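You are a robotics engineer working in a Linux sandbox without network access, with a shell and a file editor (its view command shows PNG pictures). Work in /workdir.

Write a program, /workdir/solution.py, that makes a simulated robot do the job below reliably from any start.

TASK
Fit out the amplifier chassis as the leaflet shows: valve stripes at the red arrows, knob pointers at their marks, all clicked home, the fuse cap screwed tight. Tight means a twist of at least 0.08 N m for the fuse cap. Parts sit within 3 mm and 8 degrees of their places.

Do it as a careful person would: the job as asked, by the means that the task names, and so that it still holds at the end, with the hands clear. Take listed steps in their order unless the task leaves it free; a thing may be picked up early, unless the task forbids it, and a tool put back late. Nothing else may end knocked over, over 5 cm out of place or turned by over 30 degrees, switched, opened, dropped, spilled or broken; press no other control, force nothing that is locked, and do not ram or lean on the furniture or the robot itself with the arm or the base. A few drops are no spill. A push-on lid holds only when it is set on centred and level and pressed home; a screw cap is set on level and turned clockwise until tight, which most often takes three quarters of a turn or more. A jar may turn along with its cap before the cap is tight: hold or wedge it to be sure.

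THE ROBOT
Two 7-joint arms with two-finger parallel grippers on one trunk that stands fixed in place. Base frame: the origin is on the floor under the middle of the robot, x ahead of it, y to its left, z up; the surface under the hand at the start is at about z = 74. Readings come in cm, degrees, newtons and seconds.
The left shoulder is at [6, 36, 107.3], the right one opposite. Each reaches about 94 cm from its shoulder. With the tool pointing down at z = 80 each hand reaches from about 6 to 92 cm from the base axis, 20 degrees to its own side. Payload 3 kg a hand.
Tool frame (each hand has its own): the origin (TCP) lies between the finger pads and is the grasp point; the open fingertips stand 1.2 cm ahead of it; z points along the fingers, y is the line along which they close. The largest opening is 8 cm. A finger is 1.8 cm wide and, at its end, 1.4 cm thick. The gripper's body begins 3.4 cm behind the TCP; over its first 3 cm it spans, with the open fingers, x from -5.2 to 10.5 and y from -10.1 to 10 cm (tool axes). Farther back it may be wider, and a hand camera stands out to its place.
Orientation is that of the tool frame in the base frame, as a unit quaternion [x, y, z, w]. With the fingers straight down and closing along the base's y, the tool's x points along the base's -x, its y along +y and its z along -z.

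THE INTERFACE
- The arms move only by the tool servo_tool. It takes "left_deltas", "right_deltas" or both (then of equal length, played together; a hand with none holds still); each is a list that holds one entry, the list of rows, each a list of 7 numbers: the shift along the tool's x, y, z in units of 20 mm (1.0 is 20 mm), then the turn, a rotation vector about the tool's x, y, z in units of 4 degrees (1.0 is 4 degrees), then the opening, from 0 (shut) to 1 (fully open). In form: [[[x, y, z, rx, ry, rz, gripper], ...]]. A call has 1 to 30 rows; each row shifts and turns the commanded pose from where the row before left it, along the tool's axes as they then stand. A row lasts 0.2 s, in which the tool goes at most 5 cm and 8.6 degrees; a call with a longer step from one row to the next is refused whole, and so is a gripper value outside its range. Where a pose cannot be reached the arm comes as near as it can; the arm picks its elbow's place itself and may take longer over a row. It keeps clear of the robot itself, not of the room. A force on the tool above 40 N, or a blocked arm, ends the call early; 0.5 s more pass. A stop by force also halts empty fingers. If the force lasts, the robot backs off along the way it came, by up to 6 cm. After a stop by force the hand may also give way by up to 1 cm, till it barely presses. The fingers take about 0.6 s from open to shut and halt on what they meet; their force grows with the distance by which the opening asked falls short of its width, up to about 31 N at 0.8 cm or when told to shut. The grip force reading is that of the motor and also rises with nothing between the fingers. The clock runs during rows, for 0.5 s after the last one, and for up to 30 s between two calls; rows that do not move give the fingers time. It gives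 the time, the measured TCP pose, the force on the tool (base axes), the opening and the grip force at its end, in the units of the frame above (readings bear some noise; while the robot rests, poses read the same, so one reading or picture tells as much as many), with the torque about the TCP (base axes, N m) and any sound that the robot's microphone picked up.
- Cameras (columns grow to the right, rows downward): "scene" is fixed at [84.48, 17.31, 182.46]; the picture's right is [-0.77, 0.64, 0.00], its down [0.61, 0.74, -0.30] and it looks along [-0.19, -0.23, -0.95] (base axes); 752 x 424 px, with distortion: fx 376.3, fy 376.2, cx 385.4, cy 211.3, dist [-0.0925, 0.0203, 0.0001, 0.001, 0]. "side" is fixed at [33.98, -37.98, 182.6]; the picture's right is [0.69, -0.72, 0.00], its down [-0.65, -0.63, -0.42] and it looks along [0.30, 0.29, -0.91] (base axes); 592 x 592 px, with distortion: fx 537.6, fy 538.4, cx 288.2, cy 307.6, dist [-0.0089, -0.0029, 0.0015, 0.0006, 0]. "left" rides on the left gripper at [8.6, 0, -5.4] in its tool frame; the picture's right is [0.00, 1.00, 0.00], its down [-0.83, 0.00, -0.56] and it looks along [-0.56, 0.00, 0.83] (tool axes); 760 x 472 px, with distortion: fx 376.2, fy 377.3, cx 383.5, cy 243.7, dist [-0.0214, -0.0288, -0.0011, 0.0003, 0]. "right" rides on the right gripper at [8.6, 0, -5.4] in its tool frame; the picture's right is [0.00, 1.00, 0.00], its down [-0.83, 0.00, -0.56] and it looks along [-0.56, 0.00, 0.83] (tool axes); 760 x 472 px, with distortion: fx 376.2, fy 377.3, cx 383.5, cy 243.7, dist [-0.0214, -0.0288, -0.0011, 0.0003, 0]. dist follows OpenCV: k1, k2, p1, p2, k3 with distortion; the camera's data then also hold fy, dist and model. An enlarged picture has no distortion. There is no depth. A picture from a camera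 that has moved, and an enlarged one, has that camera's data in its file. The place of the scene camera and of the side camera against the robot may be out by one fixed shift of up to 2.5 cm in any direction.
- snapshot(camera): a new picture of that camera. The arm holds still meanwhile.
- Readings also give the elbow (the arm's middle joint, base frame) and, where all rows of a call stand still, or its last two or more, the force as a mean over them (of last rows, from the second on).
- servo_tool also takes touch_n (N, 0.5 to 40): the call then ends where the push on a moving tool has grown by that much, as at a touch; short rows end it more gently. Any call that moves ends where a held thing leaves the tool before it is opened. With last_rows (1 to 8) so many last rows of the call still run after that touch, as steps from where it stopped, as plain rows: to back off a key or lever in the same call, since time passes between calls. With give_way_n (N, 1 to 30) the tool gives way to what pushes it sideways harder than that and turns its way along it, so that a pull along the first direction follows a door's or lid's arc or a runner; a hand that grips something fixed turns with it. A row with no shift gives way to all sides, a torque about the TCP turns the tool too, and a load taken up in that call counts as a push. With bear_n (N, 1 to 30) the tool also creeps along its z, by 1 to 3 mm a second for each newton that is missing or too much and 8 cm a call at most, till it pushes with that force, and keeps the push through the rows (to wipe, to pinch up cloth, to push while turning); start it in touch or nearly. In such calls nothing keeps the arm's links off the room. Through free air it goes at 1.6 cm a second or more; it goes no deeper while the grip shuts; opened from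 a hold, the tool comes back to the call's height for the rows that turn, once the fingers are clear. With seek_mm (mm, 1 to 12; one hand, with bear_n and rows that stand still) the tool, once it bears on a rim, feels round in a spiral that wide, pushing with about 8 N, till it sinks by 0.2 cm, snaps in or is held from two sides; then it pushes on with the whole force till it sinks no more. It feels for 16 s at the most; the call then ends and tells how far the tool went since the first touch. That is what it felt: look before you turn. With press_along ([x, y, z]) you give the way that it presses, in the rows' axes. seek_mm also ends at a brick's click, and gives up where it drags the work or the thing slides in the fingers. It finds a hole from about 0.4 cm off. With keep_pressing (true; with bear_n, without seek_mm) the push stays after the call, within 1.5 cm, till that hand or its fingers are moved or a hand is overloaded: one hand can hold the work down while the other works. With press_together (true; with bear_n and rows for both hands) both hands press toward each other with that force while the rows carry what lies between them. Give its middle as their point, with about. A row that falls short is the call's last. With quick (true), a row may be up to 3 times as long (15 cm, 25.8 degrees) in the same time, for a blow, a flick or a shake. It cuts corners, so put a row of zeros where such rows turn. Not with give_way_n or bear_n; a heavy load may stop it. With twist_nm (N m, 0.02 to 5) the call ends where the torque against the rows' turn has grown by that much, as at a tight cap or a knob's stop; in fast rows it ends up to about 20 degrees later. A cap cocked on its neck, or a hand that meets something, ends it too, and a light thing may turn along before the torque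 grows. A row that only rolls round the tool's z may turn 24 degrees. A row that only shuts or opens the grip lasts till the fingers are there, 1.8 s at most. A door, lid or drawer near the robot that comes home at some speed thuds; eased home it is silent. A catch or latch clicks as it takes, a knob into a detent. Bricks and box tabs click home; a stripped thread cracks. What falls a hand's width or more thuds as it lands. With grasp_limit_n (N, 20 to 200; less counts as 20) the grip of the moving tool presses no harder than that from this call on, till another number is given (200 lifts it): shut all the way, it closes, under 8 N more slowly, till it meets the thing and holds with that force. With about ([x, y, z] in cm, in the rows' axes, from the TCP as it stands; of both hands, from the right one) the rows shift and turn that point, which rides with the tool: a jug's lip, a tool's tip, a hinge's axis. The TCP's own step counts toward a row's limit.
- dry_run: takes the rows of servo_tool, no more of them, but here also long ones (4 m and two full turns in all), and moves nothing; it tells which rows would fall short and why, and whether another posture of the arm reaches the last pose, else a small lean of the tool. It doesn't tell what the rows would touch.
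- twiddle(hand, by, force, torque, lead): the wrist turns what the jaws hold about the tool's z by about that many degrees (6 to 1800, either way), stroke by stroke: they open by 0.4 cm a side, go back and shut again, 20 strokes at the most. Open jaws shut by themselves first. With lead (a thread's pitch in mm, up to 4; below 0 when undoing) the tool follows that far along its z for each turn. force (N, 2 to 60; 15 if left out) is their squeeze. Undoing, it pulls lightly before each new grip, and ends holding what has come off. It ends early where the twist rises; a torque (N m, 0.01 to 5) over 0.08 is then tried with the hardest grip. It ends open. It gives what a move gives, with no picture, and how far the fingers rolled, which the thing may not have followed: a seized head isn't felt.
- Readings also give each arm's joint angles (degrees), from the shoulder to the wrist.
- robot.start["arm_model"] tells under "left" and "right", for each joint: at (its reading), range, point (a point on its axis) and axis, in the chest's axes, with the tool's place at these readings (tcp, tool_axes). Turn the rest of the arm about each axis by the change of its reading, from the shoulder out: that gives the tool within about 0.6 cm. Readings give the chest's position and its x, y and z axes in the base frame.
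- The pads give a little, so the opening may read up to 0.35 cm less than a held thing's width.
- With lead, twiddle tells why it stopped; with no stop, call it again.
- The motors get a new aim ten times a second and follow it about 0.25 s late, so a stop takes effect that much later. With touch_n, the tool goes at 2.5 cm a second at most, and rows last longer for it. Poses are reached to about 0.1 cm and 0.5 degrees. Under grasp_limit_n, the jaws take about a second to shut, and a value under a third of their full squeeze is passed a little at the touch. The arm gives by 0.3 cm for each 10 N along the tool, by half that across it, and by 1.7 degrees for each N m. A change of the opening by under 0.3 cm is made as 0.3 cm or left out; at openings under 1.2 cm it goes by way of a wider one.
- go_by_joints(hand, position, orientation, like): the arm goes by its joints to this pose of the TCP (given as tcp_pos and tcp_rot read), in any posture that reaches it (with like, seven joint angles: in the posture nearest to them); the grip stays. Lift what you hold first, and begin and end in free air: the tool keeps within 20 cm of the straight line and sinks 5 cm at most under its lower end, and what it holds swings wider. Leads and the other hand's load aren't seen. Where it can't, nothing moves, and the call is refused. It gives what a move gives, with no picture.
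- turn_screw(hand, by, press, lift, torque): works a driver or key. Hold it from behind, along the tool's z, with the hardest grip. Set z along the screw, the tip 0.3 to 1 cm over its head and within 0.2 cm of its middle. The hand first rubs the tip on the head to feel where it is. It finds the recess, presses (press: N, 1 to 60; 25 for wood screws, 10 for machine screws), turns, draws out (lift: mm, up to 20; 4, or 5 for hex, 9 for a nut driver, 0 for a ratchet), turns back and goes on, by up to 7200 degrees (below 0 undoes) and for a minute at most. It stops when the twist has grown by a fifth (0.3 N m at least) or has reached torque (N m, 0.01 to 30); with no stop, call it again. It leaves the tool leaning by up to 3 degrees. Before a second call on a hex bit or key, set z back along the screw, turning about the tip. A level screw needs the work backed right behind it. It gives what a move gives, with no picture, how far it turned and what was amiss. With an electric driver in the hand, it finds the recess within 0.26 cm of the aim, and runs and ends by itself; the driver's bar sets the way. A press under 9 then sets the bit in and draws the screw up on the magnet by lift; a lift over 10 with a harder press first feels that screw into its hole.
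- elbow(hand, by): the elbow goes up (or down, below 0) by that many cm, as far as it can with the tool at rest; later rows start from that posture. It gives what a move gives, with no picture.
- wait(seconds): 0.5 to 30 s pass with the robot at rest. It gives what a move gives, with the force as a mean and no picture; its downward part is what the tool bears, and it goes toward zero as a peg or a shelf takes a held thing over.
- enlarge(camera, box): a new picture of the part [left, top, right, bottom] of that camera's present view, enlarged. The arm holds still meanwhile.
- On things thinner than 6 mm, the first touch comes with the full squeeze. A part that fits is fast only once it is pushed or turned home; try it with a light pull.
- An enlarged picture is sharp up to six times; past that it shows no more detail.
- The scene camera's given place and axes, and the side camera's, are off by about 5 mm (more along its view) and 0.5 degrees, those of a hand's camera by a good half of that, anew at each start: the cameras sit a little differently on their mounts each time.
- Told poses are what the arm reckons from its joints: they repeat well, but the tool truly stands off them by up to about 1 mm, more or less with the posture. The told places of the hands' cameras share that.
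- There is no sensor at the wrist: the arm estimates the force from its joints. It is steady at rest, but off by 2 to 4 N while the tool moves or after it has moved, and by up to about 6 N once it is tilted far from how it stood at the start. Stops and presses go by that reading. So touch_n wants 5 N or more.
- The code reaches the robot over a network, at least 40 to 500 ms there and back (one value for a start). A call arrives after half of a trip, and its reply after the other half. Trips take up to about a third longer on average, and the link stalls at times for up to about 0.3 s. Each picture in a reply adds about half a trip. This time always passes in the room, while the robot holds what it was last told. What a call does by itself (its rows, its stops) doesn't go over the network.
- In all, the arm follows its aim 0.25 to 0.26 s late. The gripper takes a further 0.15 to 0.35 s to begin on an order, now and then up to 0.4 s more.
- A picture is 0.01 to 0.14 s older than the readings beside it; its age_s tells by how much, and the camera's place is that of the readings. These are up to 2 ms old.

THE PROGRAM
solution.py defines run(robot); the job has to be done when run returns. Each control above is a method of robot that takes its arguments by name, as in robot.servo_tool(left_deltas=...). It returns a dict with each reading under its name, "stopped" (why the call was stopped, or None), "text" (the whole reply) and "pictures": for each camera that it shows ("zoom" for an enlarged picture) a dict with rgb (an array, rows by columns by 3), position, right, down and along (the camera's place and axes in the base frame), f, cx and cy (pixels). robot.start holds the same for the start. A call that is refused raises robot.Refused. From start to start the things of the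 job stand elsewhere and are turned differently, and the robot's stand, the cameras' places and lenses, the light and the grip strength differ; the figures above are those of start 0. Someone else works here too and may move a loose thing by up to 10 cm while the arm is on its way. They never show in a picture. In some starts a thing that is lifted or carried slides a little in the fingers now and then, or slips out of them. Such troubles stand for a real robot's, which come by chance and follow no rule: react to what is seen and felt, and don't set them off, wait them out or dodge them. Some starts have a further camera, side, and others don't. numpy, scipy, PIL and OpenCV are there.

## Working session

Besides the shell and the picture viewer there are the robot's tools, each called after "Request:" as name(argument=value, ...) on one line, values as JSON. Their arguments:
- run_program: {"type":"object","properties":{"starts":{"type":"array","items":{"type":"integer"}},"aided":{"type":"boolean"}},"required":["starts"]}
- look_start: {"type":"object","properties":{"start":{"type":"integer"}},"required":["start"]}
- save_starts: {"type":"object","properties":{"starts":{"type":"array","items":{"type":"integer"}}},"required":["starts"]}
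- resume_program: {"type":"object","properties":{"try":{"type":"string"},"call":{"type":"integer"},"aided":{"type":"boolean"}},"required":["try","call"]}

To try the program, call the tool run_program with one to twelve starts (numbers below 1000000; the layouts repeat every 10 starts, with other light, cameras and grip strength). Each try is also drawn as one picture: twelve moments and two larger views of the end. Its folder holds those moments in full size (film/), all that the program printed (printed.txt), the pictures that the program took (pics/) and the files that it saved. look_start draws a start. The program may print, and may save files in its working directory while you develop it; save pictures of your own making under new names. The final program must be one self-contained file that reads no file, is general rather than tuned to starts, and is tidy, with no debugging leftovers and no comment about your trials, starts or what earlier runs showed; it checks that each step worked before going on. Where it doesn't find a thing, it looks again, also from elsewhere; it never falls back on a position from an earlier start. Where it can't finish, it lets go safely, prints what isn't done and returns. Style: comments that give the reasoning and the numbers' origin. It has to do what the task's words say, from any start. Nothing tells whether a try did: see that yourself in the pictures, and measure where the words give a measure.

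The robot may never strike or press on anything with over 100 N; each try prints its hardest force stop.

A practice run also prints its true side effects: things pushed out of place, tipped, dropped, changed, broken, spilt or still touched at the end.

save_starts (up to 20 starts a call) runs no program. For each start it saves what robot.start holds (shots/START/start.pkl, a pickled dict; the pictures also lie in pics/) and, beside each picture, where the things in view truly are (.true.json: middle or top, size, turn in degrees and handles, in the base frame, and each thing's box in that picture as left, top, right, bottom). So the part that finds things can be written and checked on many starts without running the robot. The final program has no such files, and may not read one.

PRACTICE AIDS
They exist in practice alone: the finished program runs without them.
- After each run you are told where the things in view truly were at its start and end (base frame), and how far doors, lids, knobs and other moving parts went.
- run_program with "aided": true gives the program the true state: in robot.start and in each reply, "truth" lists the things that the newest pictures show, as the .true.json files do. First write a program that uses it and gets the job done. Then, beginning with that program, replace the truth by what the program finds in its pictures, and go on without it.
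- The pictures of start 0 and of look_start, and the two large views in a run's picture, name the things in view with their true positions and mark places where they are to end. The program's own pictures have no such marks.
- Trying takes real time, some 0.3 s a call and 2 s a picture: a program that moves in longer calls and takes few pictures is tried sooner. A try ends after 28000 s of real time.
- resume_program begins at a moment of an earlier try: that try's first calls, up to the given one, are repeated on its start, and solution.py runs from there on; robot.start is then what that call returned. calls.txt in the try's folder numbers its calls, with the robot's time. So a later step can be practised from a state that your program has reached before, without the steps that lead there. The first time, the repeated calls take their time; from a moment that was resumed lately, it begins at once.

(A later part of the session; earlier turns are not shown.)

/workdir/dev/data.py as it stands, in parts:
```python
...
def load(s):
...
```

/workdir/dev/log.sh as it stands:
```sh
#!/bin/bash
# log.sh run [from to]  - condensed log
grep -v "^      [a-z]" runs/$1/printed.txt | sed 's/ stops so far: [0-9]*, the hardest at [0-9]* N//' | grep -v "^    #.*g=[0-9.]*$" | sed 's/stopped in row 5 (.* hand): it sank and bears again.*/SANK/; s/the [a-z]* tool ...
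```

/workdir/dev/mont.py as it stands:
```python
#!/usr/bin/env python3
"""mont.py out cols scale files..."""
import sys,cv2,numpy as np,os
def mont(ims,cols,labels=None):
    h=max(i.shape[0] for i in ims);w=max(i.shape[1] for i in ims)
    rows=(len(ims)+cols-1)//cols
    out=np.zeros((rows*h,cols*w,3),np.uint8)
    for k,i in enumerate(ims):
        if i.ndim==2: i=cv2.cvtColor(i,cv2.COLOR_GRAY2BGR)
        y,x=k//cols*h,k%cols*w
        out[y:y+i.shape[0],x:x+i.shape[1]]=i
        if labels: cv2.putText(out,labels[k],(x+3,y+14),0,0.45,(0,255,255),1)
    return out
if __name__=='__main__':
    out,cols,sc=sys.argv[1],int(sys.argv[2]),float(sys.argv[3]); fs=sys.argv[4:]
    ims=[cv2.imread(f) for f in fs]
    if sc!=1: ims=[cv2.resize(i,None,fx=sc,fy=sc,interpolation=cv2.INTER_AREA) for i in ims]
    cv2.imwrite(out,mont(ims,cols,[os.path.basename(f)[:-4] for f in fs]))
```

```bash
cd /workdir; W=190 dev/log.sh 015_start7 22 700 | grep -v "^ gripped\|^ hover.*score 0.[6-9]\|^ chassis.*0\.[6-9][0-9]*)$" | sed 's/ moved \[[^]]*\]//; s/ views 2//; s/ shift / /' | head -130
```

```text
found 18 #85 t=184 real=136 chassis [ 71.49 -10.88 79.33] tilt 0.1/103 spin 0.3 holders 3
=== 0 output valve #85 t=184 real=136
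 study #85-89 output valve score 0.80 [79.9 19.08 79.82] tilt 0.0/-174 spin -155.3 marked True | [80.0, 19.0, 79.7] tilt 0 yaw -65.0
 move #89 left cost 1.9 lean 8/8 w 2.8 op 4.8 from [79.9 19.08 82.97] to [77.02 1.65 87.47] SEAT
 held #97 score 0.87 [ 0.02 -0.01 0.08] turn [ 0.31 -0.18 -0.04] hold [ 0.38 -0.01 3.1 ] world [77. 1.69 86.52] | [77.1, 1.6, 86.5] tilt 0 yaw -89.0
 #99 t=247 l seek4.0,28.0 p=[77.06, 1.58, 87.34] F=[-3.0, 1.4, 0.9] o=2.7 g=30.1 went: [0.02, -0.02, -0.81] heard: snap SANK
 study #102-104 output valve score 0.92 [77.06 1.54 84.21] tilt 1.0/-42 spin -179.1 marked True off seat [ 0.04 -0.1 -0.12] | [77.2, 1.5, 84.3] tilt 1 yaw -
=== 1 output valve #104 t=255 real=180
 study #104-108 output valve score 0.80 [79.94 12.1 79.81] tilt 0.0/163 spin 159.7 marked True | [80.0, 12.0, 79.7] tilt 0 yaw -110.0
 move #108 left cost 5.0 lean 15/15 w 2.8 op 4.8 from [79.87 12.21 83.45] to [76.96 -4.77 87.96] SEAT
 held #116 score 0.75 [-0.05 0.04 0.06] turn [-0.02 -0.21 0.01] hold [0.75 0.04 3.56] world [77.19 -4.86 86.54] | [77.3, -5.0, 86.5] tilt 0 yaw -90.0
 #118 t=289 l seek4.0,28.0 p=[76.88, -4.77, 87.85] F=[-1.9, 1.2, 1.7] o=2.7 g=29.9 went: [-0.01, -0.02, -0.82] heard: snap SANK
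 study #121-126 output valve score 0.83 [77.13 -4.95 84.19] tilt 0.6/-12 spin -178.7 marked True off seat [ 0.07 -0.1 -0.14] | [77.2, -5.0, 84.3] tilt 1 yaw
=== 2 rectifier valve #126 t=309 real=218
 study #126-132 rectifier valve score 0.89 [79.92 26.12 79.01] tilt 0.0/73 spin -144.6 marked True | [80.0, 26.0, 78.9] tilt 0 yaw -55.0
 move #132 left cost 10.3 lean 0/0 w 2.8 op 4.8 from [79.92 26.12 81.36] to [59.8 9. 81.03] 
 held #141 score 0.77 [ 0.1 -0.04 0.06] turn [0.09 0.03 0. ] hold [ 0.09 -0.04 2.34] world [59.71 9.24 80.07] | [59.7, 9.1, 80.1] tilt 0 yaw 149.0
 #143 t=361 l {'touch_n': 5.0} p=[59.85, 8.96, 80.99] F=[-1.0, -0.1, 0.8] o=2.7 g=29.7 TOUCH
 study #145-150 rectifier valve score 0.60 [59.79 9.05 78.68] tilt 0.0/-51 spin 59.9 marked True | [59.9, 8.9, 78.6] tilt 0 yaw 149.0
 move #150 right cost 1.2 lean 0/0 w 2.8 op 4.8 from [59.79 9.05 81.03] to [ 77.09 -11.35 85.89] SEAT
 held #160 score 0.65 [-0.76 0.01 0.27] turn [ -0.06 -21.59 -0. ] hold [-0.71 0.01 2.67] world [ 76.9 -10.65 85.48] | [77.0, -11.3, 85.7] tilt 1 yaw -91.0
 held #162 score 0.80 [ 0.63 0.02 -0.31] turn [ 0.34 20.79 0.11] hold [-0.08 0.03 2.36] world [ 77.19 -11.87 86.29] | [77.2, -11.9, 86.2] tilt 21 yaw -91.0
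 held #164 score 0.64 [-0. -0.03 -0.01] turn [0.19 0.11 0. ] hold [-0.09 0. 2.34] world [ 77.12 -11.37 85.65] | [77.1, -11.4, 85.6] tilt 1 yaw -90.0
 #166 t=418 r seek4.0,28.0 p=[77.18, -11.44, 85.87] F=[-1.4, -1.0, 2.3] o=2.7 g=29.8 went: [0.05, -0.03, -0.84] heard: snap SANK
 study #169-171 rectifier valve score 0.55 [ 77.15 -11.34 83.44] tilt 0.8/50 spin -179.9 marked True off seat [ 0.06 0.01 -0.1 ] | [77.1, -11.5, 83.5] tilt 1
=== 3 small valve #171 t=428 real=303
 study #171-178 small valve score 0.92 [70.92 26.11 78.16] tilt 0.0/-72 spin 0.2 | [71.0, 26.0, 78.1] tilt 0 yaw -90.0
 move #178 left cost 2.0 lean 0/0 w 2.0 op 4.0 from [70.92 26.11 79.81] to [69.62 1.61 84.17] SEAT
 held #186 score 0.95 [0.02 0.07 0.04] turn [-0.02 0.33 -0. ] hold [0.01 0.07 1.7 ] world [69.74 1.56 84.26] | [69.9, 1.4, 84.3] tilt 0 yaw -90.0
 #188 t=487 l seek4.0,28.0 p=[69.36, 1.67, 84.58] F=[5.3, -2.5, 7.7] o=1.97 g=30.3 went: [-0.15, 0.06, -0.19]
 #189 t=504 l seek4.0,28.0 p=[69.48, 1.51, 84.45] F=[7.9, -0.9, 6.3] o=1.97 g=30.7 went: [0.12, -0.16, -0.14]
 #190 t=507 l {'touch_n': 33.0} p=[69.5, 1.55, 83.87] F=[-0.1, 4.6, 25.2] o=1.97 g=29.6 heard: snap
 study #193-195 small valve score 0.94 [69.64 1.55 82.33] tilt 1.3/-88 spin -3.0 off seat [ 0.01 -0.06 -0.19] | [69.7, 1.4, 82.5] tilt 1 yaw -97.0
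=== 4 small valve #195 t=517 real=403
 study #195-200 small valve score 0.93 [70.93 12.08 78.16] tilt 0.0/128 spin 0.2 | [71.0, 12.0, 78.1] tilt 0 yaw -90.0
 move #200 left cost 2.2 lean 7/7 w 2.0 op 4.0 from [70.93 12.08 79.81] to [69.65 -4.39 84.18] SEAT
 held #208 score 0.91 [-0.06 -0.07 -0.04] turn [0.04 0.04 0.01] hold [-0.34 -0.07 1.62] world [69.48 -4.38 84.33] | [69.4, -4.5, 84.3] tilt 1 yaw 160.0
 #210 t=562 l seek4.0,28.0 p=[69.89, -4.4, 83.98] F=[-0.9, 1.5, 1.3] o=1.94 g=30.1 went: [-0.04, 0.0, -0.67] heard: snap SANK
 study #213-215 small valve score 0.92 [69.74 -4.41 82.36] tilt 4.3/129 spin -113.0 off seat [ 0.09 -0.02 -0.17] | [69.7, -4.5, 82.4] tilt 1 yaw 164.0
=== 5 small valve #215 t=572 real=447
 study #215-220 small valve score 0.94 [70.91 19.1 78.16] tilt 0.0/-139 spin 0.2 | [71.0, 19.0, 78.1] tilt 0 yaw -90.0
 move #220 left cost 3.3 lean 7/8 w 2.0 op 4.0 from [70.91 19.1 79.81] to [ 69.68 -10.39 84.18] SEAT
 held #230 score 0.94 [ 0.04 -0.09 0.01] turn [0.05 0.38 0.01] hold [-0.12 -0.09 1.63] world [ 69.74 -10.37 84.33] | [69.7, -10.4, 84.3] tilt 1 yaw 51.0
 #232 t=629 l seek4.0,28.0 p=[69.12, -10.37, 84.43] F=[-9.0, -4.7, 9.2] o=1.97 g=30.0 went: [-0.57, 0.14, -0.22]
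 #233 t=632 l {'touch_n': 33.0} p=[69.46, -10.41, 83.9] F=[-3.7, -6.4, 22.9] o=1.97 g=30.0 heard: snap
 study #236-238 small valve score 0.94 [ 69.52 -10.35 82.35] tilt 4.0/160 spin 138.0 off seat [-0.16 0.04 -0.18] | [69.5, -10.4, 82.5] tilt 4 yaw 56.0
=== 6 screening can #238 t=643 real=512
 study #238-245 screening can score 0.86 [ 81.5 -33.94 78.08] tilt 0.0/-123 spin 0.0 | [81.5, -34.0, 78.0] tilt 0 yaw -90.0
 move #245 right cost 2.7 lean 0/0 w 2.8 op 4.8 from [ 81.5 -33.94 80.13] to [69.62 1.61 84.77] SEAT
 #253 t=687 r p=[70.57, -1.41, 92.45] F=[0.7, -0.1, 1.0] o=2.67 g=29.9 right REACH: row 3 (row 3: joint 1 at its end (1 is at the shoulder); short by 0.7 cm and 3.0 degrees)
 #254 t=688 r p=[70.58, -1.42, 92.47] F=[0.8, 0.3, 1.4] o=2.67 g=29.5 right REACH: row 3 (row 3: joint 1 at its end (1 is at the shoulder); short by 1.2 cm and 5.0 degrees)
 #255 t=690 r p=[70.54, -1.35, 92.54] F=[0.6, 0.4, 0.9] o=2.67 g=30.2 right REACH: row 3 (row 3: joint 1 at its end (1 is at the shoulder); short by 1.2 cm and 5.0 degrees)
Trouble: the right arm doesn't reach [70. 2. 92.].
 #256 t=691 r p=[70.45, -1.26, 92.53] F=[1.1, 0.1, 1.6] o=2.67 g=29.6 right REACH: row 3 (row 3: joint 1 at its end (1 is at the shoulder); short by 0.5 cm and 3.0 degrees)
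 #257 t=692 r p=[70.3, -1.08, 92.52] F=[-0.6, 1.0, 1.4] o=2.67 g=30.2 right REACH: row 3 (row 3: joint 1 at its end (1 is at the shoulder); short by 0.5 cm and 3.0 degrees)
 #258 t=694 r p=[70.16, -0.92, 92.5] F=[-0.6, 0.2, 0.7] o=2.67 g=30.2 right REACH: row 3 (row 3: joint 1 at its end (1 is at the shoulder); short by 0.5 cm and 3.0 degrees)
Trouble: the right arm doesn't reach [63. 10. 82.].
 #259 t=695 r p=[70.07, -0.82, 92.53] F=[0.7, -0.4, 0.5] o=2.67 g=29.8 right REACH: row 3 (row 3: joint 1 at its end (1 is at the shoulder); short by 0.5 cm and 3.0 degrees)
 #260 t=696 r p=[70.0, -0.75, 92.49] F=[-0.4, 0.0, -0.1] o=2.67 g=29.8 right REACH: row 3 (row 3: joint 1 at its end (1 is at the shoulder); short by 0.6 cm and 3.0 degrees)
 #261 t=698 r p=[69.88, -0.59, 92.59] F=[0.5, -0.9, 1.1] o=2.67 g=29.8 right REACH: row 3 (row 3: joint 1 at its end (1 is at the shoulder); short by 0.6 cm and 3.0 degrees)
Trouble: the right arm doesn't reach [63. 10. 82.].
 #262 t=699 r p=[69.83, -0.54, 92.54] F=[0.7, -0.1, 0.3] o=2.67 g=30.4 right REACH: row 3 (row 3: joint 1 at its end (1 is at the shoulder); short by 0.6 cm and 3.0 degrees)
 #263 t=700 r p=[69.67, -0.39, 92.52] F=[-0.3, 0.6, 0.9] o=2.67 g=30.0 right REACH: row 3 (row 3: joint 1 at its end (1 is at the shoulder); short by 0.6 cm and 3.0 degrees)
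 #264 t=702 r p=[69.6, -0.33, 92.53] F=[1.1, 0.1, 1.2] o=2.67 g=30.2 right REACH: row 3 (row 3: joint 1 at its end (1 is at the shoulder); short by 0.6 cm and 3.0 degrees)
Trouble: the right arm doesn't reach [63. 10. 82.].
 #265 t=703 r p=[69.47, -0.18, 92.54] F=[1.6, -0.6, 0.7] o=2.67 g=30.4 right REACH: row 3 (row 3: joint 1 at its end (1 is at the shoulder); short by 0.6 cm and 4.0 degrees)
 #266 t=704 r p=[69.4, -0.11, 92.63] F=[0.2, -0.3, 0.7] o=2.67 g=29.6 right REACH: row 3 (row 3: joint 1 at its end (1 is at the shoulder); short by 0.7 cm and 4.0 degrees)
 #267 t=706 r p=[69.34, -0.04, 92.61] F=[0.0, -0.4, 0.9] o=2.67 g=30.2 right REACH: row 3 (row 3: joint 1 at its end (1 is at the shoulder); short by 0.7 cm and 4.0 degrees)
Trouble: the right arm doesn't reach [63. 10. 82.].
 #268 t=707 r p=[69.27, 0.03, 92.63] F=[0.4, -0.3, 1.0] o=2.67 g=29.9 right REACH: row 3 (row 3: joint 1 at its end (1 is at the shoulder); short by 0.7 cm and 4.0 degrees)
 #269 t=708 r p=[69.18, 0.12, 92.59] F=[1.7, -0.7, 1.1] o=2.67 g=30.0 right REACH: row 3 (row 3: joint 1 at its end (1 is at the shoulder); short by 0.7 cm and 4.0 degrees)
 #270 t=710 r p=[69.13, 0.2, 92.59] F=[1.2, -1.2, -0.3] o=2.67 g=29.8 right REACH: row 3 (row 3: joint 1 at its end (1 is at the shoulder); short by 0.7 cm and 4.0 degrees)
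Trouble: the right arm doesn't reach [63. 10. 82.].
 #271 t=711 r p=[69.04, 0.28, 92.58] F=[0.8, -1.0, 1.1] o=2.67 g=30.0 right REACH: row 3 (row 3: joint 1 at its end (1 is at the shoulder); short by 0.7 cm and 4.0 degrees)
 #272 t=712 r p=[68.94, 0.39, 92.58] F=[1.0, 0.0, 0.6] o=2.67 g=30.2 right REACH: row 3 (row 3: joint 1 at its end (1 is at the shoulder); short by 0.7 cm and 5.0 degrees)
 #273 t=714 r p=[68.87, 0.44, 92.58] F=[1.6, -0.1, 1.1] o=2.67 g=30.1 right REACH: row 3 (row 3: joint 1 at its end (1 is at the shoulder); short by 0.7 cm and 4.0 degrees)
Trouble: the right arm doesn't reach [63. 10. 82.].
 #274 t=715 r p=[68.83, 0.52, 92.58] F=[0.1, 0.3, 1.3] o=2.67 g=29.8 right REACH: row 3 (row 3: joint 1 at its end (1 is at the shoulder); short by 0.7 cm and 4.0 degrees)
 #275 t=716 r p=[68.74, 0.61, 92.66] F=[0.7, 0.5, 0.8] o=2.67 g=30.3 right REACH: row 3 (row 3: joint 1 at its end (1 is at the shoulder); short by 0.7 cm and 5.0 degrees)
 #276 t=718 r p=[68.72, 0.63, 92.65] F=[0.4, 0.9, 1.1] o=2.67 g=29.5 right REACH: row 3 (row 3: joint 1 at its end (1 is at the shoulder); short by 0.7 cm and 4.0 degrees)
Trouble: the right arm doesn't reach [63. 10. 82.].
 #277 t=719 r p=[68.65, 0.71, 92.66] F=[0.8, -0.5, 0.4] o=2.67 g=29.7 right REACH: row 3 (row 3: joint 1 at its end (1 is at the shoulder); short by 0.8 cm and 5.0 degrees)
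 #278 t=720 r p=[68.59, 0.81, 92.64] F=[1.5, 0.7, 0.3] o=2.67 g=29.9 right REACH: row 3 (row 3: joint 1 at its end (1 is at the shoulder); short by 0.8 cm and 5.0 degrees)
 #279 t=722 r p=[68.51, 0.86, 92.62] F=[1.6, -0.2, 0.6] o=2.67 g=29.7 right REACH: row 3 (row 3: joint 1 at its end (1 is at the shoulder); short by 0.8 cm and 5.0 degrees)
Trouble: the right arm doesn't reach [63. 10. 82.].
 #280 t=723 r p=[68.45, 0.95, 92.62] F=[0.6, -0.5, 0.2] o=2.67 g=30.3 right REACH: row 3 (row 3: joint 1 at its end (1 is at the shoulder); short by 0.8 cm and 5.0 degrees)
 #281 t=724 r p=[68.39, 1.03, 92.6] F=[0.6, 1.1, 1.3] o=2.67 g=29.6 right REACH: row 3 (row 3: joint 1 at its end (1 is at the shoulder); short by 0.8 cm and 5.0 degrees)
 #282 t=726 r p=[68.4, 1.02, 92.59] F=[1.2, 0.5, 1.0] o=2.67 g=30.4 right REACH: row 3 (row 3: joint 1 at its end (1 is at the shoulder); short by 0.8 cm and 5.0 degrees)
Trouble: the right arm doesn't reach [63. 10. 82.].
=== 7 screening can #282 t=726 real=563
Trouble: the screening can isn't where it was.
 held #291 score 0.80 [-0.37 0.02 0.46] turn [-0.07 2.2 -0. ] hold [-0.38 0.02 2.4 ] world [ 69.14 -36.23 79.13] | [68.8, -36.3, 79.5] tilt 0 yaw 133.0
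 held #293 score 0.82 [-0.41 0.04 0.39] turn [-0.2 2.34 0. ] hold [-0.79 0.05 2.79] world [ 69.27 -36.43 79.18] | [68.5, -36.5, 79.9] tilt 2 yaw 133.0
 held #295 score 0.62 [ 0.01 0. -0.01] turn [ 0.03 -0.1 -0. ] hold [-0.78 0.06 2.78] world [ 68.74 -36.37 79.58] | [67.9, -36.5, 80.3] tilt 5 yaw 133.0
 #297 t=761 r {'touch_n': 5.0} p=[67.88, -36.43, 80.16] F=[-0.1, 0.2, 1.3] o=2.64 g=30.0 TOUCH
found 18 #309 t=784 real=604 chassis [ 71.49 -10.88 79.33] tilt 0.1/103 spin 0.3 holders 3
 study #309-314 screening can score 0.87 [ 68.33 -36.38 78.08] tilt 0.0/113 spin -139.4 | [68.3, -36.5, 78.0] tilt 0 yaw 133.0
 move #314 right cost 2.5 lean 0/0 w 2.8 op 4.8 from [ 68.33 -36.38 80.63] to [69.65 -4.39 85.28] SEAT
 held #322 score 0.86 [-0.41 -0.01 0.41] turn [-0.07 2. -0. ] hold [-0.43 -0.01 2.95] world [70. -4.17 89.59] | [69.7, -4.5, 90.0] tilt 1 yaw 43.0
 held #324 score 0.81 [ 0.08 0.03 -0.05] turn [ 0.03 0.23 -0. ] hold [-0.35 0.02 2.91] world [69.66 -4.45 90.05] | [69.4, -4.7, 90.4] tilt 2 yaw 43.0
 #326 t=825 r seek4.0,28.0 p=[69.69, -4.47, 85.16] F=[3.3, 1.5, 0.2] o=2.73 g=30.3 went: [0.33, 0.23, -0.88] heard: snap SANK
 #330 t=834 r p=[70.27, -4.35, 95.63] F=[1.1, -0.2, 1.0] o=4.81 g=0.0 right REACH: row 26 (row 26: joint 1 at its end (1 is at the shoulder); short by 0.2 cm and 3.0 degrees)
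 #332 t=838 r p=[70.53, -4.82, 95.76] F=[0.8, -0.4, 0.1] o=4.81 g=0.1 right REACH: row 3 (row 3: joint 1 at its end (1 is at the shoulder); short by 1.0 cm and 6.0 degrees)
Trouble: the right arm doesn't reach [70. -4. 96.].
 #334 t=840 r p=[70.54, -4.9, 96.67] F=[0.7, 0.0, 0.3] o=5.63 g=0.1 right REACH: row 2 (row 2: joint 1 at its end (1 is at the shoulder); short by 0.7 cm and 0.0 degrees)
 move #334 right cost 3.7 lean 0/0 w 2.8 op 4.8 from [70.02 -4.17 84.81] to [69.65 -4.39 85.28] SEAT
 #340 t=854 r p=[69.73, -4.33, 84.78] F=[4.8, 2.2, 1.5] o=2.7 g=29.9 heard: pop
 #341 t=856 r p=[69.72, -4.32, 84.78] F=[-0.1, 0.2, 1.5] o=4.81 g=0.0 heard: snap
 study #343-346 screening can score 0.93 [69.64 -4.37 82.6 ] tilt 0.3/-87 spin 130.1 off seat [-0.02 0.02 -0.13] | [69.6, -4.5, 82.5] tilt 2 yaw 164.0
=== 8 screening can #346 t=865 real=662
 study #346-352 screening can score 0.89 [ 81.52 -40.92 78.08] tilt 0.0/-143 spin 0.0 | [81.5, -41.0, 78.0] tilt 0 yaw -90.0
 move #352 right cost 2.5 lean 0/0 w 2.8 op 4.8 from [ 81.52 -40.92 80.13] to [ 69.68 -10.39 84.78] SEAT
 held #360 score 0.79 [-0.38 0.01 0.41] turn [0.05 1.72 0. ] hold [-0.4 0.01 2.4 ] world [ 69.89 -10.14 89.47] | [69.6, -10.4, 89.8] tilt 0 yaw -90.0
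 held #362 score 0.71 [-0.34 -0.01 0.44] turn [-0.02 2.3 0. ] hold [-0.74 0.01 2.84] world [ 69.96 -10.18 89.59] | [69.4, -10.7, 90.3] tilt 2 yaw -90.0
 held #364 score 0.74 [ 0.54 -0.02 0.62] turn [-0.12 22.37 0.02] hold [-0.2 -0.01 3.46] world [ 69.34 -10.79 89.27] | [69.1, -11.0, 90.7] tilt 4 yaw -90.0
 #366 t=918 r seek4.0,28.0 p=[67.36, -12.33, 88.08] F=[-0.2, -0.1, 4.6] o=2.64 g=30.3 went: [-0.92, -0.95, -2.21] SANK
 #367 t=926 r seek4.0,28.0 p=[66.67, -12.98, 87.26] F=[-1.1, 2.2, 9.2] o=2.64 g=30.4 went: [-0.7, -0.68, -0.76]
 #368 t=943 r seek4.0,28.0 p=[66.8, -13.18, 82.34] F=[-0.4, 0.8, 3.3] o=2.64 g=29.9 went: [0.13, -0.17, -4.93] heard: pop SANK
Trouble: the screening can isn't where it was.
found 18 #387 t=984 real=778 chassis [ 71.49 -10.88 79.33] tilt 0.1/103 spin 0.3 holders 3
Trouble: the screening can isn't where it was.
found 18 #406 t=1035 real=801 chassis [ 71.49 -10.88 79.33] tilt 0.1/103 spin 0.3 holders 3
 study #406-411 screening can score 0.89 [ 76.06 -35.18 76.19] tilt 90.2/-60 spin 30.4 | [76.1, -35.3, 76.2] tilt 90 yaw 30.0
 move #411 right cost 27.6 lean 30/60 w 2.8 op 4.8 from [ 77.44 -37.56 77.39] to [ 79.59 -40.94 80.83] 
 held #420 score 0.99 [-0.14 -0.04 0.17] turn [-0.06 0.08 -0.11] hold [-1.94 -0.04 2.54] world [ 79.95 -39.62 79.27] | [80.0, -39.7, 79.5] tilt 0 yaw -135.0
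 #422 t=1082 r {'touch_n': 5.0} p=[79.61, -41.07, 80.78] F=[-0.3, 3.3, 0.9] o=2.64 g=30.0 TOUCH
 study #424-429 screening can score 0.89 [ 80.01 -39.87 78.08] tilt 0.0/-104 spin 120.8 | [80.0, -39.9, 78.0] tilt 0 yaw -135.0
 move #429 right cost 2.3 lean 0/0 w 2.8 op 4.8 from [ 80.01 -39.87 80.13] to [ 69.68 -10.39 84.78] SEAT
 held #437 score 0.72 [-0.15 0.03 0.52] turn [-0.23 8.37 -0. ] hold [-0.17 0.03 2.65] world [ 69.83 -10.28 89.54] | [69.7, -10.5, 90.1] tilt 1 yaw 115.0
 held #439 score 0.75 [0.24 0.03 0.9 ] turn [-0.16 20.1 -0.06] hold [0.07 0.06 3.54] world [ 69.61 -10.48 89. ] | [69.5, -10.6, 90.4] tilt 8 yaw 115.0
```

```bash
cd /workdir; ls runs/015_start7 | head -80 | tr '\n' ' '; cd runs/015_start7; python3 /workdir/dev/mont.py /workdir/pics/a.png 3 0.7 o0160_held.jpg o0162_held.jpg o0186_held.jpg o0291_held.jpg o0322_held.jpg o0364_held.jpg o0420_held.jpg ../015_start2/o0867_held.jpg ../015_start2/o0789_held.jpg
```

```text
calls.txt film film.png o0097_held.jpg o0116_held.jpg o0141_held.jpg o0150_study0.jpg o0150_study1.jpg o0160_held.jpg o0162_held.jpg o0164_held.jpg o0171_study0.jpg o0171_study1.jpg o0186_held.jpg o0208_held.jpg o0230_held.jpg o0291_held.jpg o0293_held.jpg o0295_held.jpg o0322_held.jpg o0324_held.jpg o0360_held.jpg o0362_held.jpg o0364_held.jpg o0420_held.jpg o0437_held.jpg o0439_held.jpg o0441_held.jpg o0467_study0.jpg o0467_study1.jpg o0471_hover.jpg o0476_study0.jpg o0476_study1.jpg o0502_study0.jpg o0502_study1.jpg o0508_study0.jpg o0508_study1.jpg o0525_study0.jpg o0525_study1.jpg o0541_held.jpg o0560_held.jpg o0579_held.jpg o0581_held.jpg o0601_held.jpg o0619_held.jpg o0636_held.jpg o0657_held.jpg o0678_held.jpg o0689_hover.jpg o0695_held.jpg o0738_study0.jpg o0738_study1.jpg o0751_held.jpg o0823_held.jpg o1024_held.jpg o1045_held.jpg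 o1067_held.jpg pics printed.txt solution.py 
```

View /workdir/pics/a.png

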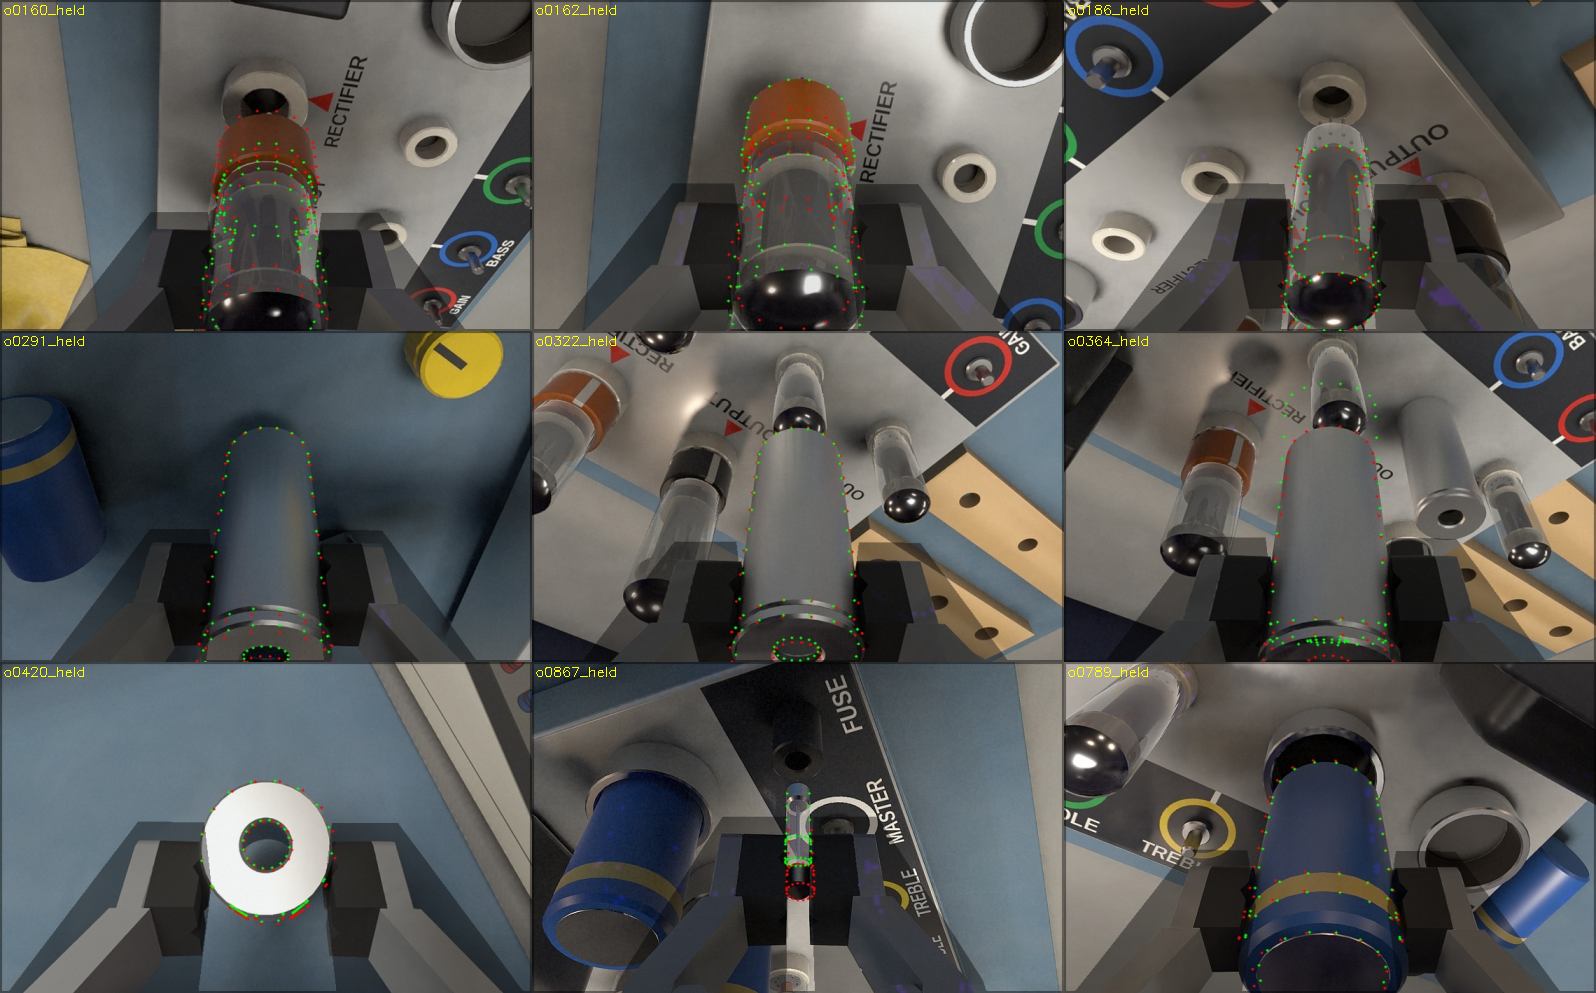

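```bash
cd /workdir; python3 - <<'EOF'
import pickle,glob
for f in sorted(glob.glob('shots/*/start.pkl'))[:12]:
    s=pickle.load(open(f,'rb'))
    m=s['arm_model']['right']
    print(f, s['chest position'], m['point'][0], s['right_joint angles'], s['left_joint angles'])
print(m)
EOF
W=200 dev/log.sh 015_start1 22 520 | grep -v "^ gripped\|^ hover.*score 0.[6-9]\|^ chassis.*0\.[6-9][0-9]*)$" | sed 's/ moved \[[^]]*\]//; s/ views 2//; s/ shift / /' | head -90
```

```text
shots/0/start.pkl [0.01, 0.0, 107.33] [6.0, -36.0, 0.0] [8.6, 4.8, 5.0, 119.4, -0.5, 55.8, 13.9] [7.5, -15.7, 8.7, 139.6, 2.9, 56.0, 14.2]
shots/1/start.pkl [-0.01, 0.0, 107.31] [6.0, -36.0, 0.0] [3.6, -8.8, 3.5, 130.8, 0.6, 57.9, 6.7] [15.7, 5.9, 4.7, 113.2, -0.6, 60.9, 20.6]
shots/10/start.pkl [0.0, -0.0, 107.27] [6.0, -36.0, 0.0] [10.8, 9.8, 4.5, 101.5, -0.8, 68.7, 15.6] [10.9, -10.4, 6.1, 131.2, 1.3, 59.1, 16.2]
shots/11/start.pkl [0.01, -0.01, 107.31] [6.0, -36.0, 0.0] [3.6, -25.7, 4.5, 149.0, 2.4, 56.6, 6.5] [21.2, -6.4, 5.3, 120.3, 0.6, 66.1, 26.2]
shots/12/start.pkl [0.02, -0.01, 107.29] [6.0, -36.0, 0.0] [10.5, -24.4, 6.4, 136.9, 2.9, 67.3, 15.2] [8.0, -7.4, 6.4, 133.6, 1.0, 53.8, 13.7]
shots/13/start.pkl [0.01, -0.03, 107.31] [6.0, -36.0, 0.0] [5.2, 0.1, 1.2, 120.0, 0.0, 60.0, 6.4] [8.4, -20.4, 8.4, 139.7, 3.4, 60.6, 14.7]
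shots/14/start.pkl [-0.02, 0.01, 107.31] [6.0, -36.0, 0.0] [-51.5, -19.8, 0.3, 145.1, 0.1, 54.8, -51.4] [21.6, -2.7, 6.1, 119.4, 0.3, 63.3, 27.6]
shots/15/start.pkl [-0.01, -0.0, 107.28] [6.0, -36.0, 0.0] [22.6, -6.4, 5.1, 122.3, 0.6, 64.0, 27.4] [-3.3, -17.8, 0.8, 136.8, 0.3, 61.0, -2.7]
shots/16/start.pkl [-0.01, 0.0, 107.3] [6.0, -36.0, 0.0] [2.1, -6.9, -0.8, 122.4, -0.1, 64.5, 1.4] [12.3, 0.2, 5.0, 117.4, 0.0, 62.3, 17.3]
shots/17/start.pkl [-0.0, 0.01, 107.31] [6.0, -36.0, 0.0] [5.9, -14.5, 7.1, 143.9, 2.3, 50.4, 11.4] [13.9, -3.9, 5.0, 123.9, 0.4, 60.0, 18.6]
shots/18/start.pkl [-0.0, 0.01, 107.32] [6.0, -36.0, 0.0] [9.3, -16.5, 9.6, 130.2, 2.9, 66.1, 17.3] [15.1, -8.7, 5.2, 133.1, 1.0, 55.6, 19.6]
shots/19/start.pkl [-0.0, -0.02, 107.3] [6.0, -36.0, 0.0] [1.8, -32.1, 4.7, 147.0, 2.7, 65.0, 4.7] [17.7, 9.9, 4.5, 106.4, -0.9, 63.7, 22.6]
{'at': [1.83, -32.08, 4.69, 146.98, 2.71, 65.04, 4.67], 'range': [[-164.0, 164.0], [-99.0, 99.0], [-164.0, 164.0], [6.0, 174.0], [-164.0, 164.0], [-33.0, 179.0], [-209.0, 119.0]], 'point': [[6.0, -36.0, 0.0], [6.0, -36.0, 0.0], [-10.77, -36.54, 26.77], [-3.83, -35.64, 31.14], [34.3, -32.14, 22.41], [34.3, -32.14, 22.41], [43.07, -31.43, 11.71]], 'axis': [[0.0, 0.0, 1.0], [-0.032, 0.9995, 0.0], [-0.5309, -0.017, 0.8473], [-0.1011, 0.9939, -0.0434], [0.9036, 0.0735, -0.422], [-0.0813, 0.9967, -0.0006], [0.0001, -0.0006, -1.0]], 'slides': [False, False, False, False, False, False, False], 'tcp': [43.07, -31.44, 1.71], 'tool_axes': [[-1.0, 0.0, -0.0001], [0.0, 1.0, -0.0006], [0.0001, -0.0006, -1.0]]}
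found 18 #82 t=178 real=161 chassis [ 66.51 -11. 79.29] tilt 0.0/-132 spin 0.1 holders 3
=== 0 output valve #82 t=178 real=161
 study #82-86 output valve score 0.63 [74.91 19.09 79.74] tilt 0.0/-117 spin -154.7 marked True | [75.0, 19.0, 79.7] tilt 0 yaw -65.0
 move #86 left cost 0.7 lean 0/0 w 2.8 op 4.8 from [74.91 19.09 81.89] to [72.09 1.5 86.45] SEAT
 held #95 score 0.90 [-0.07 -0.06 0.21] turn [-0.19 -0.26 -0. ] hold [-0.15 -0.06 2.36] world [72.06 1.47 86.26] | [72.1, 1.3, 86.5] tilt 0 yaw -90.0
 #97 t=246 l seek4.0,28.0 p=[72.28, 1.77, 86.38] F=[-2.7, 0.9, 0.2] o=2.72 g=35.3 went: [0.1, 0.0, -0.82] heard: snap SANK
 study #100-103 output valve score 0.91 [72.06 1.65 83.95] tilt 0.6/-34 spin -180.0 marked True off seat [-0.03 0.15 -0.34] | [72.1, 1.5, 84.2] tilt 0 yaw -91.0
 move #103 left cost 0.0 lean 1/0 w 2.8 op 4.8 from [72.08 1.64 86.1 ] to [72.09 1.5 86.45] SEAT
 #110 t=278 l seek4.0,28.0 p=[72.3, 1.54, 86.03] F=[-2.3, 1.1, 0.3] o=2.7 g=34.9 went: [0.26, -0.03, 0.03] SANK
 study #114-116 output valve score 0.90 [72.21 1.55 83.98] tilt 2.8/-21 spin -179.0 marked True off seat [ 0.13 0.04 -0.31] | [72.3, 1.4, 84.3] tilt 3 yaw -90.0
 move #116 left cost 0.3 lean 3/0 w 2.8 op 4.8 from [72.31 1.51 86.13] to [72.09 1.5 86.45] SEAT
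 #123 t=313 l seek4.0,28.0 p=[71.93, 1.76, 86.09] F=[-0.5, -0.6, 0.1] o=2.74 g=35.5 went: [-0.09, 0.24, -0.03] SANK
 study #127-129 output valve score 0.89 [72.07 1.63 83.96] tilt 0.8/14 spin 180.0 marked True off seat [-0.02 0.13 -0.34] | [72.2, 1.5, 84.3] tilt 1 yaw -90.0
 move #129 left cost 0.0 lean 1/0 w 2.8 op 4.8 from [72.09 1.64 86.11] to [72.09 1.5 86.45] SEAT
 #136 t=346 l seek4.0,28.0 p=[72.21, 1.51, 86.12] F=[-4.2, 1.4, 1.7] o=2.7 g=35.3 went: [0.22, -0.11, 0.01] SANK
 study #140-143 output valve score 0.89 [72.24 1.59 83.98] tilt 2.4/-13 spin -179.5 marked True off seat [ 0.15 0.08 -0.31] | [72.3, 1.5, 84.3] tilt 2 yaw -90.0
 move #143 left cost 0.2 lean 2/0 w 2.8 op 4.8 from [72.32 1.57 86.13] to [72.09 1.5 86.45] SEAT
 #150 t=381 l seek4.0,28.0 p=[71.95, 1.46, 86.16] F=[1.3, 1.8, -1.1] o=2.7 g=35.2 went: [-0.15, -0.14, -0.03] SANK
 study #154-156 output valve score 0.90 [72.08 1.56 83.93] tilt 1.0/-53 spin 179.8 marked True off seat [-0.01 0.05 -0.36] | [72.2, 1.4, 84.3] tilt 1 yaw -90.0
 move #156 left cost 0.0 lean 1/0 w 2.8 op 4.8 from [72.1 1.53 86.08] to [72.09 1.5 86.45] SEAT
 #163 t=425 l seek4.0,28.0 p=[71.85, 1.6, 85.98] F=[11.1, 0.1, 5.9] o=2.7 g=34.6 went: [-0.24, 0.05, -0.01]
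 study #167-174 output valve views 3 score 0.91 [71.97 1.57 83.98] tilt 2.6/173 spin -178.1 marked True off seat [-0.11 0.07 -0.32] | [71.9, 1.5, 84.3] tilt 3 yaw -89.0
 move #174 left cost 0.0 lean 3/0 w 2.8 op 4.8 from [71.88 1.58 86.13] to [72.09 1.5 86.45] SEAT
 #185 t=499 l seek4.0,28.0 p=[71.75, 1.62, 86.08] F=[10.3, -1.6, 8.2] o=2.7 g=35.0 went: [-0.24, 0.1, -0.07]
 study #189-191 output valve score 0.88 [71.94 1.63 83.98] tilt 1.3/-174 spin 177.6 marked True off seat [-0.15 0.13 -0.32] | [72.0, 1.5, 84.3] tilt 2 yaw -93.0
 move #191 left cost 0.0 lean 1/0 w 2.8 op 4.8 from [71.89 1.63 86.13] to [72.09 1.5 86.45] SEAT
 #198 t=534 l seek4.0,28.0 p=[72.35, 1.61, 86.12] F=[-0.8, 0.7, -0.7] o=2.7 g=34.8 went: [0.29, -0.01, 0.0] SANK
 study #202-204 output valve score 0.83 [72.27 1.64 83.96] tilt 2.8/-11 spin -178.7 marked True off seat [ 0.18 0.14 -0.33] | [72.3, 1.5, 84.3] tilt 3 yaw -90.0
 move #204 left cost 0.3 lean 3/0 w 2.8 op 4.8 from [72.38 1.62 86.11] to [72.09 1.5 86.45] SEAT
 #211 t=568 l seek4.0,28.0 p=[72.26, 1.57, 86.04] F=[0.0, 1.9, -0.6] o=2.7 g=35.3 went: [0.2, -0.04, -0.04] SANK
 study #215-217 output valve score 0.88 [72.21 1.56 84. ] tilt 2.2/-13 spin 179.8 marked True off seat [ 0.12 0.06 -0.3 ] | [72.3, 1.4, 84.3] tilt 2 yaw -90.0
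 move #217 left cost 0.2 lean 2/0 w 2.8 op 4.8 from [72.29 1.55 86.15] to [72.09 1.5 86.45] SEAT
 #224 t=602 l seek4.0,28.0 p=[71.91, 1.67, 86.17] F=[-0.1, 2.0, -0.2] o=2.7 g=35.0 went: [-0.17, 0.13, -0.01] SANK
 study #228-230 output valve score 0.89 [72.07 1.59 83.92] tilt 0.6/-16 spin -179.5 marked True off seat [-0.02 0.09 -0.37] | [72.2, 1.5, 84.2] tilt 0 yaw -90.0
=== 1 output valve #230 t=615 real=538
 study #230-235 output valve score 0.82 [66.7 13.94 77.43] tilt 92.2/174 spin -101.0 | [66.7, 13.8, 77.5] tilt 93 yaw 85.0
 move #235 right cost 32.4 lean 17/15 w 2.8 op 3.6 from [63.42 14.3 77.79] to [43.16 1.04 76.05] 
 #238 t=649 r p=[60.74, 7.41, 85.91] F=[0.3, -1.0, 0.6] o=3.55 g=0.1 right REACH: row 5 (row 5: joint 1 at its end (1 is at the shoulder); short by 1.9 cm and 5.0 degrees)
 #239 t=650 r p=[60.74, 7.4, 85.94] F=[0.2, -1.0, 0.5] o=3.55 g=0.1 right REACH: row 3 (row 3: joint 1 at its end (1 is at the shoulder); short by 1.6 cm and 4.0 degrees)
 #240 t=652 r p=[60.74, 7.4, 85.94] F=[0.3, -1.0, 0.5] o=3.55 g=0.1 right REACH: row 3 (row 3: joint 1 at its end (1 is at the shoulder); short by 1.6 cm and 4.0 degrees)
Trouble: the right arm doesn't reach [63. 14. 82.].
 #243 t=656 r p=[61.03, 7.37, 90.03] F=[1.2, -1.3, -1.3] o=4.35 g=0.1 right REACH: row 3 (row 3: joint 1 at its end (1 is at the shoulder); short by 0.3 cm and 2.0 degrees)
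 #244 t=658 r p=[61.38, 7.38, 90.18] F=[0.4, -1.9, -1.5] o=4.35 g=0.1 right REACH: row 3 (row 3: joint 1 at its end (1 is at the shoulder); short by 0.3 cm and 2.0 degrees)
 #245 t=659 r p=[61.74, 7.51, 90.31] F=[1.0, -1.1, -0.6] o=4.35 g=0.0 right REACH: row 4 (row 4: joint 1 at its end (1 is at the shoulder); short by 0.7 cm and 5.0 degrees)
Trouble: the right arm doesn't reach [67. 12. 91.].
 #248 t=664 r p=[61.83, 7.5, 94.26] F=[-0.7, 0.0, -0.9] o=5.15 g=0.1 right REACH: row 3 (row 3: joint 1 at its end (1 is at the shoulder); short by 0.4 cm and 3.0 degrees)
 #249 t=665 r p=[62.03, 7.51, 94.31] F=[-0.4, -0.1, -0.2] o=5.15 g=0.1 right REACH: row 3 (row 3: joint 1 at its end (1 is at the shoulder); short by 0.4 cm and 3.0 degrees)
 #250 t=667 r p=[62.23, 7.52, 94.3] F=[-0.4, -0.2, -0.5] o=5.15 g=0.1 right REACH: row 3 (row 3: joint 1 at its end (1 is at the shoulder); short by 0.4 cm and 3.0 degrees)
Trouble: the right arm doesn't reach [67. 12. 91.].
 #252 t=669 r p=[62.34, 7.38, 97.55] F=[0.9, -0.8, -0.6] o=5.95 g=0.0 right REACH: row 5 (row 5: joint 1 at its end (1 is at the shoulder); short by 0.8 cm and 0.0 degrees)
 #253 t=671 r p=[62.49, 7.4, 97.63] F=[0.0, -1.3, -1.6] o=5.95 g=0.1 right REACH: row 3 (row 3: joint 1 at its end (1 is at the shoulder); short by 0.4 cm and 3.0 degrees)
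 #254 t=672 r p=[62.6, 7.37, 97.65] F=[0.6, -1.7, -1.3] o=5.95 g=0.1 right REACH: row 3 (row 3: joint 1 at its end (1 is at the shoulder); short by 0.5 cm and 3.0 degrees)
 #255 t=674 r p=[62.84, 7.39, 97.64] F=[-0.1, -1.3, -1.1] o=5.95 g=0.1 right REACH: row 3 (row 3: joint 1 at its end (1 is at the shoulder); short by 0.5 cm and 3.0 degrees)
Trouble: the right arm doesn't reach [67. 12. 91.].
 #257 t=676 r p=[62.82, 7.26, 99.46] F=[-0.4, -1.6, -0.5] o=6.75 g=0.1 right REACH: row 3 (row 3: joint 1 at its end (1 is at the shoulder); short by 0.6 cm and 0.0 degrees)
 #258 t=678 r p=[63.07, 7.26, 99.47] F=[-0.6, -0.9, -1.2] o=6.75 g=0.0 right REACH: row 3 (row 3: joint 1 at its end (1 is at the shoulder); short by 0.5 cm and 3.0 degrees)
 #259 t=679 r p=[63.07, 7.27, 99.46] F=[0.2, -0.4, -1.5] o=6.75 g=0.0 right REACH: row 3 (row 3: joint 1 at its end (1 is at the shoulder); short by 0.5 cm and 4.0 degrees)
 #260 t=681 r p=[63.21, 7.26, 99.47] F=[-0.5, -0.4, -0.5] o=6.75 g=0.0 right REACH: row 3 (row 3: joint 1 at its end (1 is at the shoulder); short by 0.5 cm and 4.0 degrees)
Trouble: the right arm doesn't reach [67. 12. 91.].
 #262 t=683 r p=[63.37, 7.05, 101.11] F=[0.3, -1.7, -1.7] o=7.55 g=0.1 right REACH: row 3 (row 3: joint 1 at its end (1 is at the shoulder); short by 0.8 cm and 0.0 degrees)
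 #263 t=685 r p=[63.47, 7.1, 101.14] F=[-0.6, -1.5, -0.7] o=7.55 g=0.0 right REACH: row 3 (row 3: joint 1 at its end (1 is at the shoulder); short by 0.5 cm and 4.0 degrees)
 #264 t=686 r p=[63.61, 7.0, 101.11] F=[-0.2, -1.8, -1.0] o=7.55 g=0.1 right REACH: row 3 (row 3: joint 1 at its end (1 is at the shoulder); short by 0.5 cm and 4.0 degrees)
 #265 t=688 r p=[63.7, 7.12, 101.12] F=[-1.0, -1.6, -1.3] o=7.55 g=0.0 right REACH: row 3 (row 3: joint 1 at its end (1 is at the shoulder); short by 0.5 cm and 4.0 degrees)
Trouble: the right arm doesn't reach [67. 12. 91.].
 #267 t=690 r p=[63.82, 6.93, 102.8] F=[0.7, -0.8, -1.0] o=8.01 g=0.1 right REACH: row 3 (row 3: joint 1 at its end (1 is at the shoulder); short by 0.8 cm and 0.0 degrees)
 #268 t=692 r p=[63.91, 6.94, 102.84] F=[0.9, -1.1, -0.5] o=8.01 g=0.0 right REACH: row 3 (row 3: joint 1 at its end (1 is at the shoulder); short by 0.6 cm and 4.0 degrees)
 #269 t=693 r p=[63.95, 6.9, 102.84] F=[1.0, -0.9, -0.3] o=8.01 g=0.0 right REACH: row 3 (row 3: joint 1 at its end (1 is at the shoulder); short by 0.6 cm and 4.0 degrees)
 #270 t=694 r p=[64.03, 7.07, 102.86] F=[0.3, -1.1, -0.5] o=8.01 g=0.0 right REACH: row 3 (row 3: joint 1 at its end (1 is at the shoulder); short by 0.5 cm and 2.0 degrees)
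Trouble: the right arm doesn't reach [67. 12. 91.].
 #272 t=696 r p=[64.14, 6.92, 103.73] F=[-0.4, -1.4, -1.1] o=8.01 g=0.1 right REACH: row 2 (row 2: joint 1 at its end (1 is at the shoulder); short by 0.7 cm and 0.0 degrees)
 #273 t=698 r p=[64.13, 6.9, 103.73] F=[-0.4, -1.4, -0.6] o=8.01 g=0.0 right REACH: row 3 (row 3: joint 1 at its end (1 is at the shoulder); short by 0.6 cm and 4.0 degrees)
 #274 t=699 r p=[64.26, 6.89, 103.73] F=[-0.2, -1.9, -0.4] o=8.01 g=0.0 right REACH: row 3 (row 3: joint 1 at its end (1 is at the shoulder); short by 0.7 cm and 4.0 degrees)
 #275 t=700 r p=[64.31, 7.1, 103.75] F=[-0.6, -1.8, -0.7] o=8.01 g=0.0 right REACH: row 3 (row 3: joint 1 at its end (1 is at the shoulder); short by 0.5 cm and 2.0 degrees)
Trouble: the right arm doesn't reach [67. 12. 91.].
 #277 t=702 r p=[64.35, 6.93, 104.56] F=[0.0, -0.9, -1.0] o=8.01 g=0.0 right REACH: row 2 (row 2: joint 1 at its end (1 is at the shoulder); short by 0.8 cm and 0.0 degrees)
 #278 t=704 r p=[64.4, 6.97, 104.6] F=[0.2, -1.9, -1.0] o=8.01 g=0.0 right REACH: row 3 (row 3: joint 1 at its end (1 is at the shoulder); short by 0.7 cm and 4.0 degrees)
 #279 t=706 r p=[64.5, 6.87, 104.6] F=[0.2, -1.8, -1.4] o=8.01 g=0.0 right REACH: row 3 (row 3: joint 1 at its end (1 is at the shoulder); short by 0.7 cm and 4.0 degrees)
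 #280 t=707 r p=[64.57, 7.07, 104.62] F=[-0.3, -1.4, -0.9] o=8.01 g=0.0 right REACH: row 3 (row 3: joint 1 at its end (1 is at the shoulder); short by 0.6 cm and 2.0 degrees)
Trouble: the right arm doesn't reach [67. 12. 91.].
 #282 t=709 r p=[64.62, 6.94, 105.48] F=[0.2, -0.6, -0.6] o=8.01 g=0.2 right REACH: row 2 (row 2: joint 1 at its end (1 is at the shoulder); short by 0.7 cm and 0.0 degrees)
 #283 t=710 r p=[64.61, 7.14, 105.51] F=[0.6, -0.1, 0.6] o=8.01 g=0.1 right REACH: row 3 (row 3: joint 1 at its end (1 is at the shoulder); short by 0.5 cm and 2.0 degrees)
 #284 t=712 r p=[64.75, 7.07, 105.48] F=[1.2, -0.6, -0.2] o=8.01 g=0.0 right REACH: row 3 (row 3: joint 1 at its end (1 is at the shoulder); short by 0.7 cm and 3.0 degrees)
 #285 t=713 r p=[64.86, 6.98, 105.5] F=[1.0, -0.3, 0.1] o=8.01 g=0.0 right REACH: row 3 (row 3: joint 1 at its end (1 is at the shoulder); short by 0.6 cm and 3.0 degrees)
Trouble: the right arm doesn't reach [67. 12. 91.].
=== 2 rectifier valve #285 t=713 real=580
 study #285-293 rectifier valve score 0.82 [74.92 26.09 78.94] tilt 0.0/-158 spin -144.9 marked True | [75.0, 26.0, 78.9] tilt 0 yaw -55.0
 move #293 left cost 4.6 lean 8/8 w 2.8 op 4.8 from [74.92 26.09 80.29] to [ 72.11 -11.5 84.84] SEAT
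 held #302 score 0.51 [ 0.09 -0.02 0.06] turn [-0.04 0.92 0. ] hold [ 0.24 -0.02 1.42] world [ 72.01 -11.47 85.73] | [72.2, -11.7, 85.8] tilt 0 yaw -90.0
 #304 t=773 l seek4.0,28.0 p=[71.83, -11.59, 84.87] F=[-0.5, 0.4, 0.7] o=2.7 g=34.2 went: [-0.13, -0.24, -0.77] heard: snap SANK
 study #307-311 rectifier valve score 0.58 [ 72. -11.56 83.24] tilt 2.8/-125 spin -178.8 marked True off seat [-0.11 -0.06 -0.25] | [72.0, -11.7, 83.5] tilt 3 yaw -88
```

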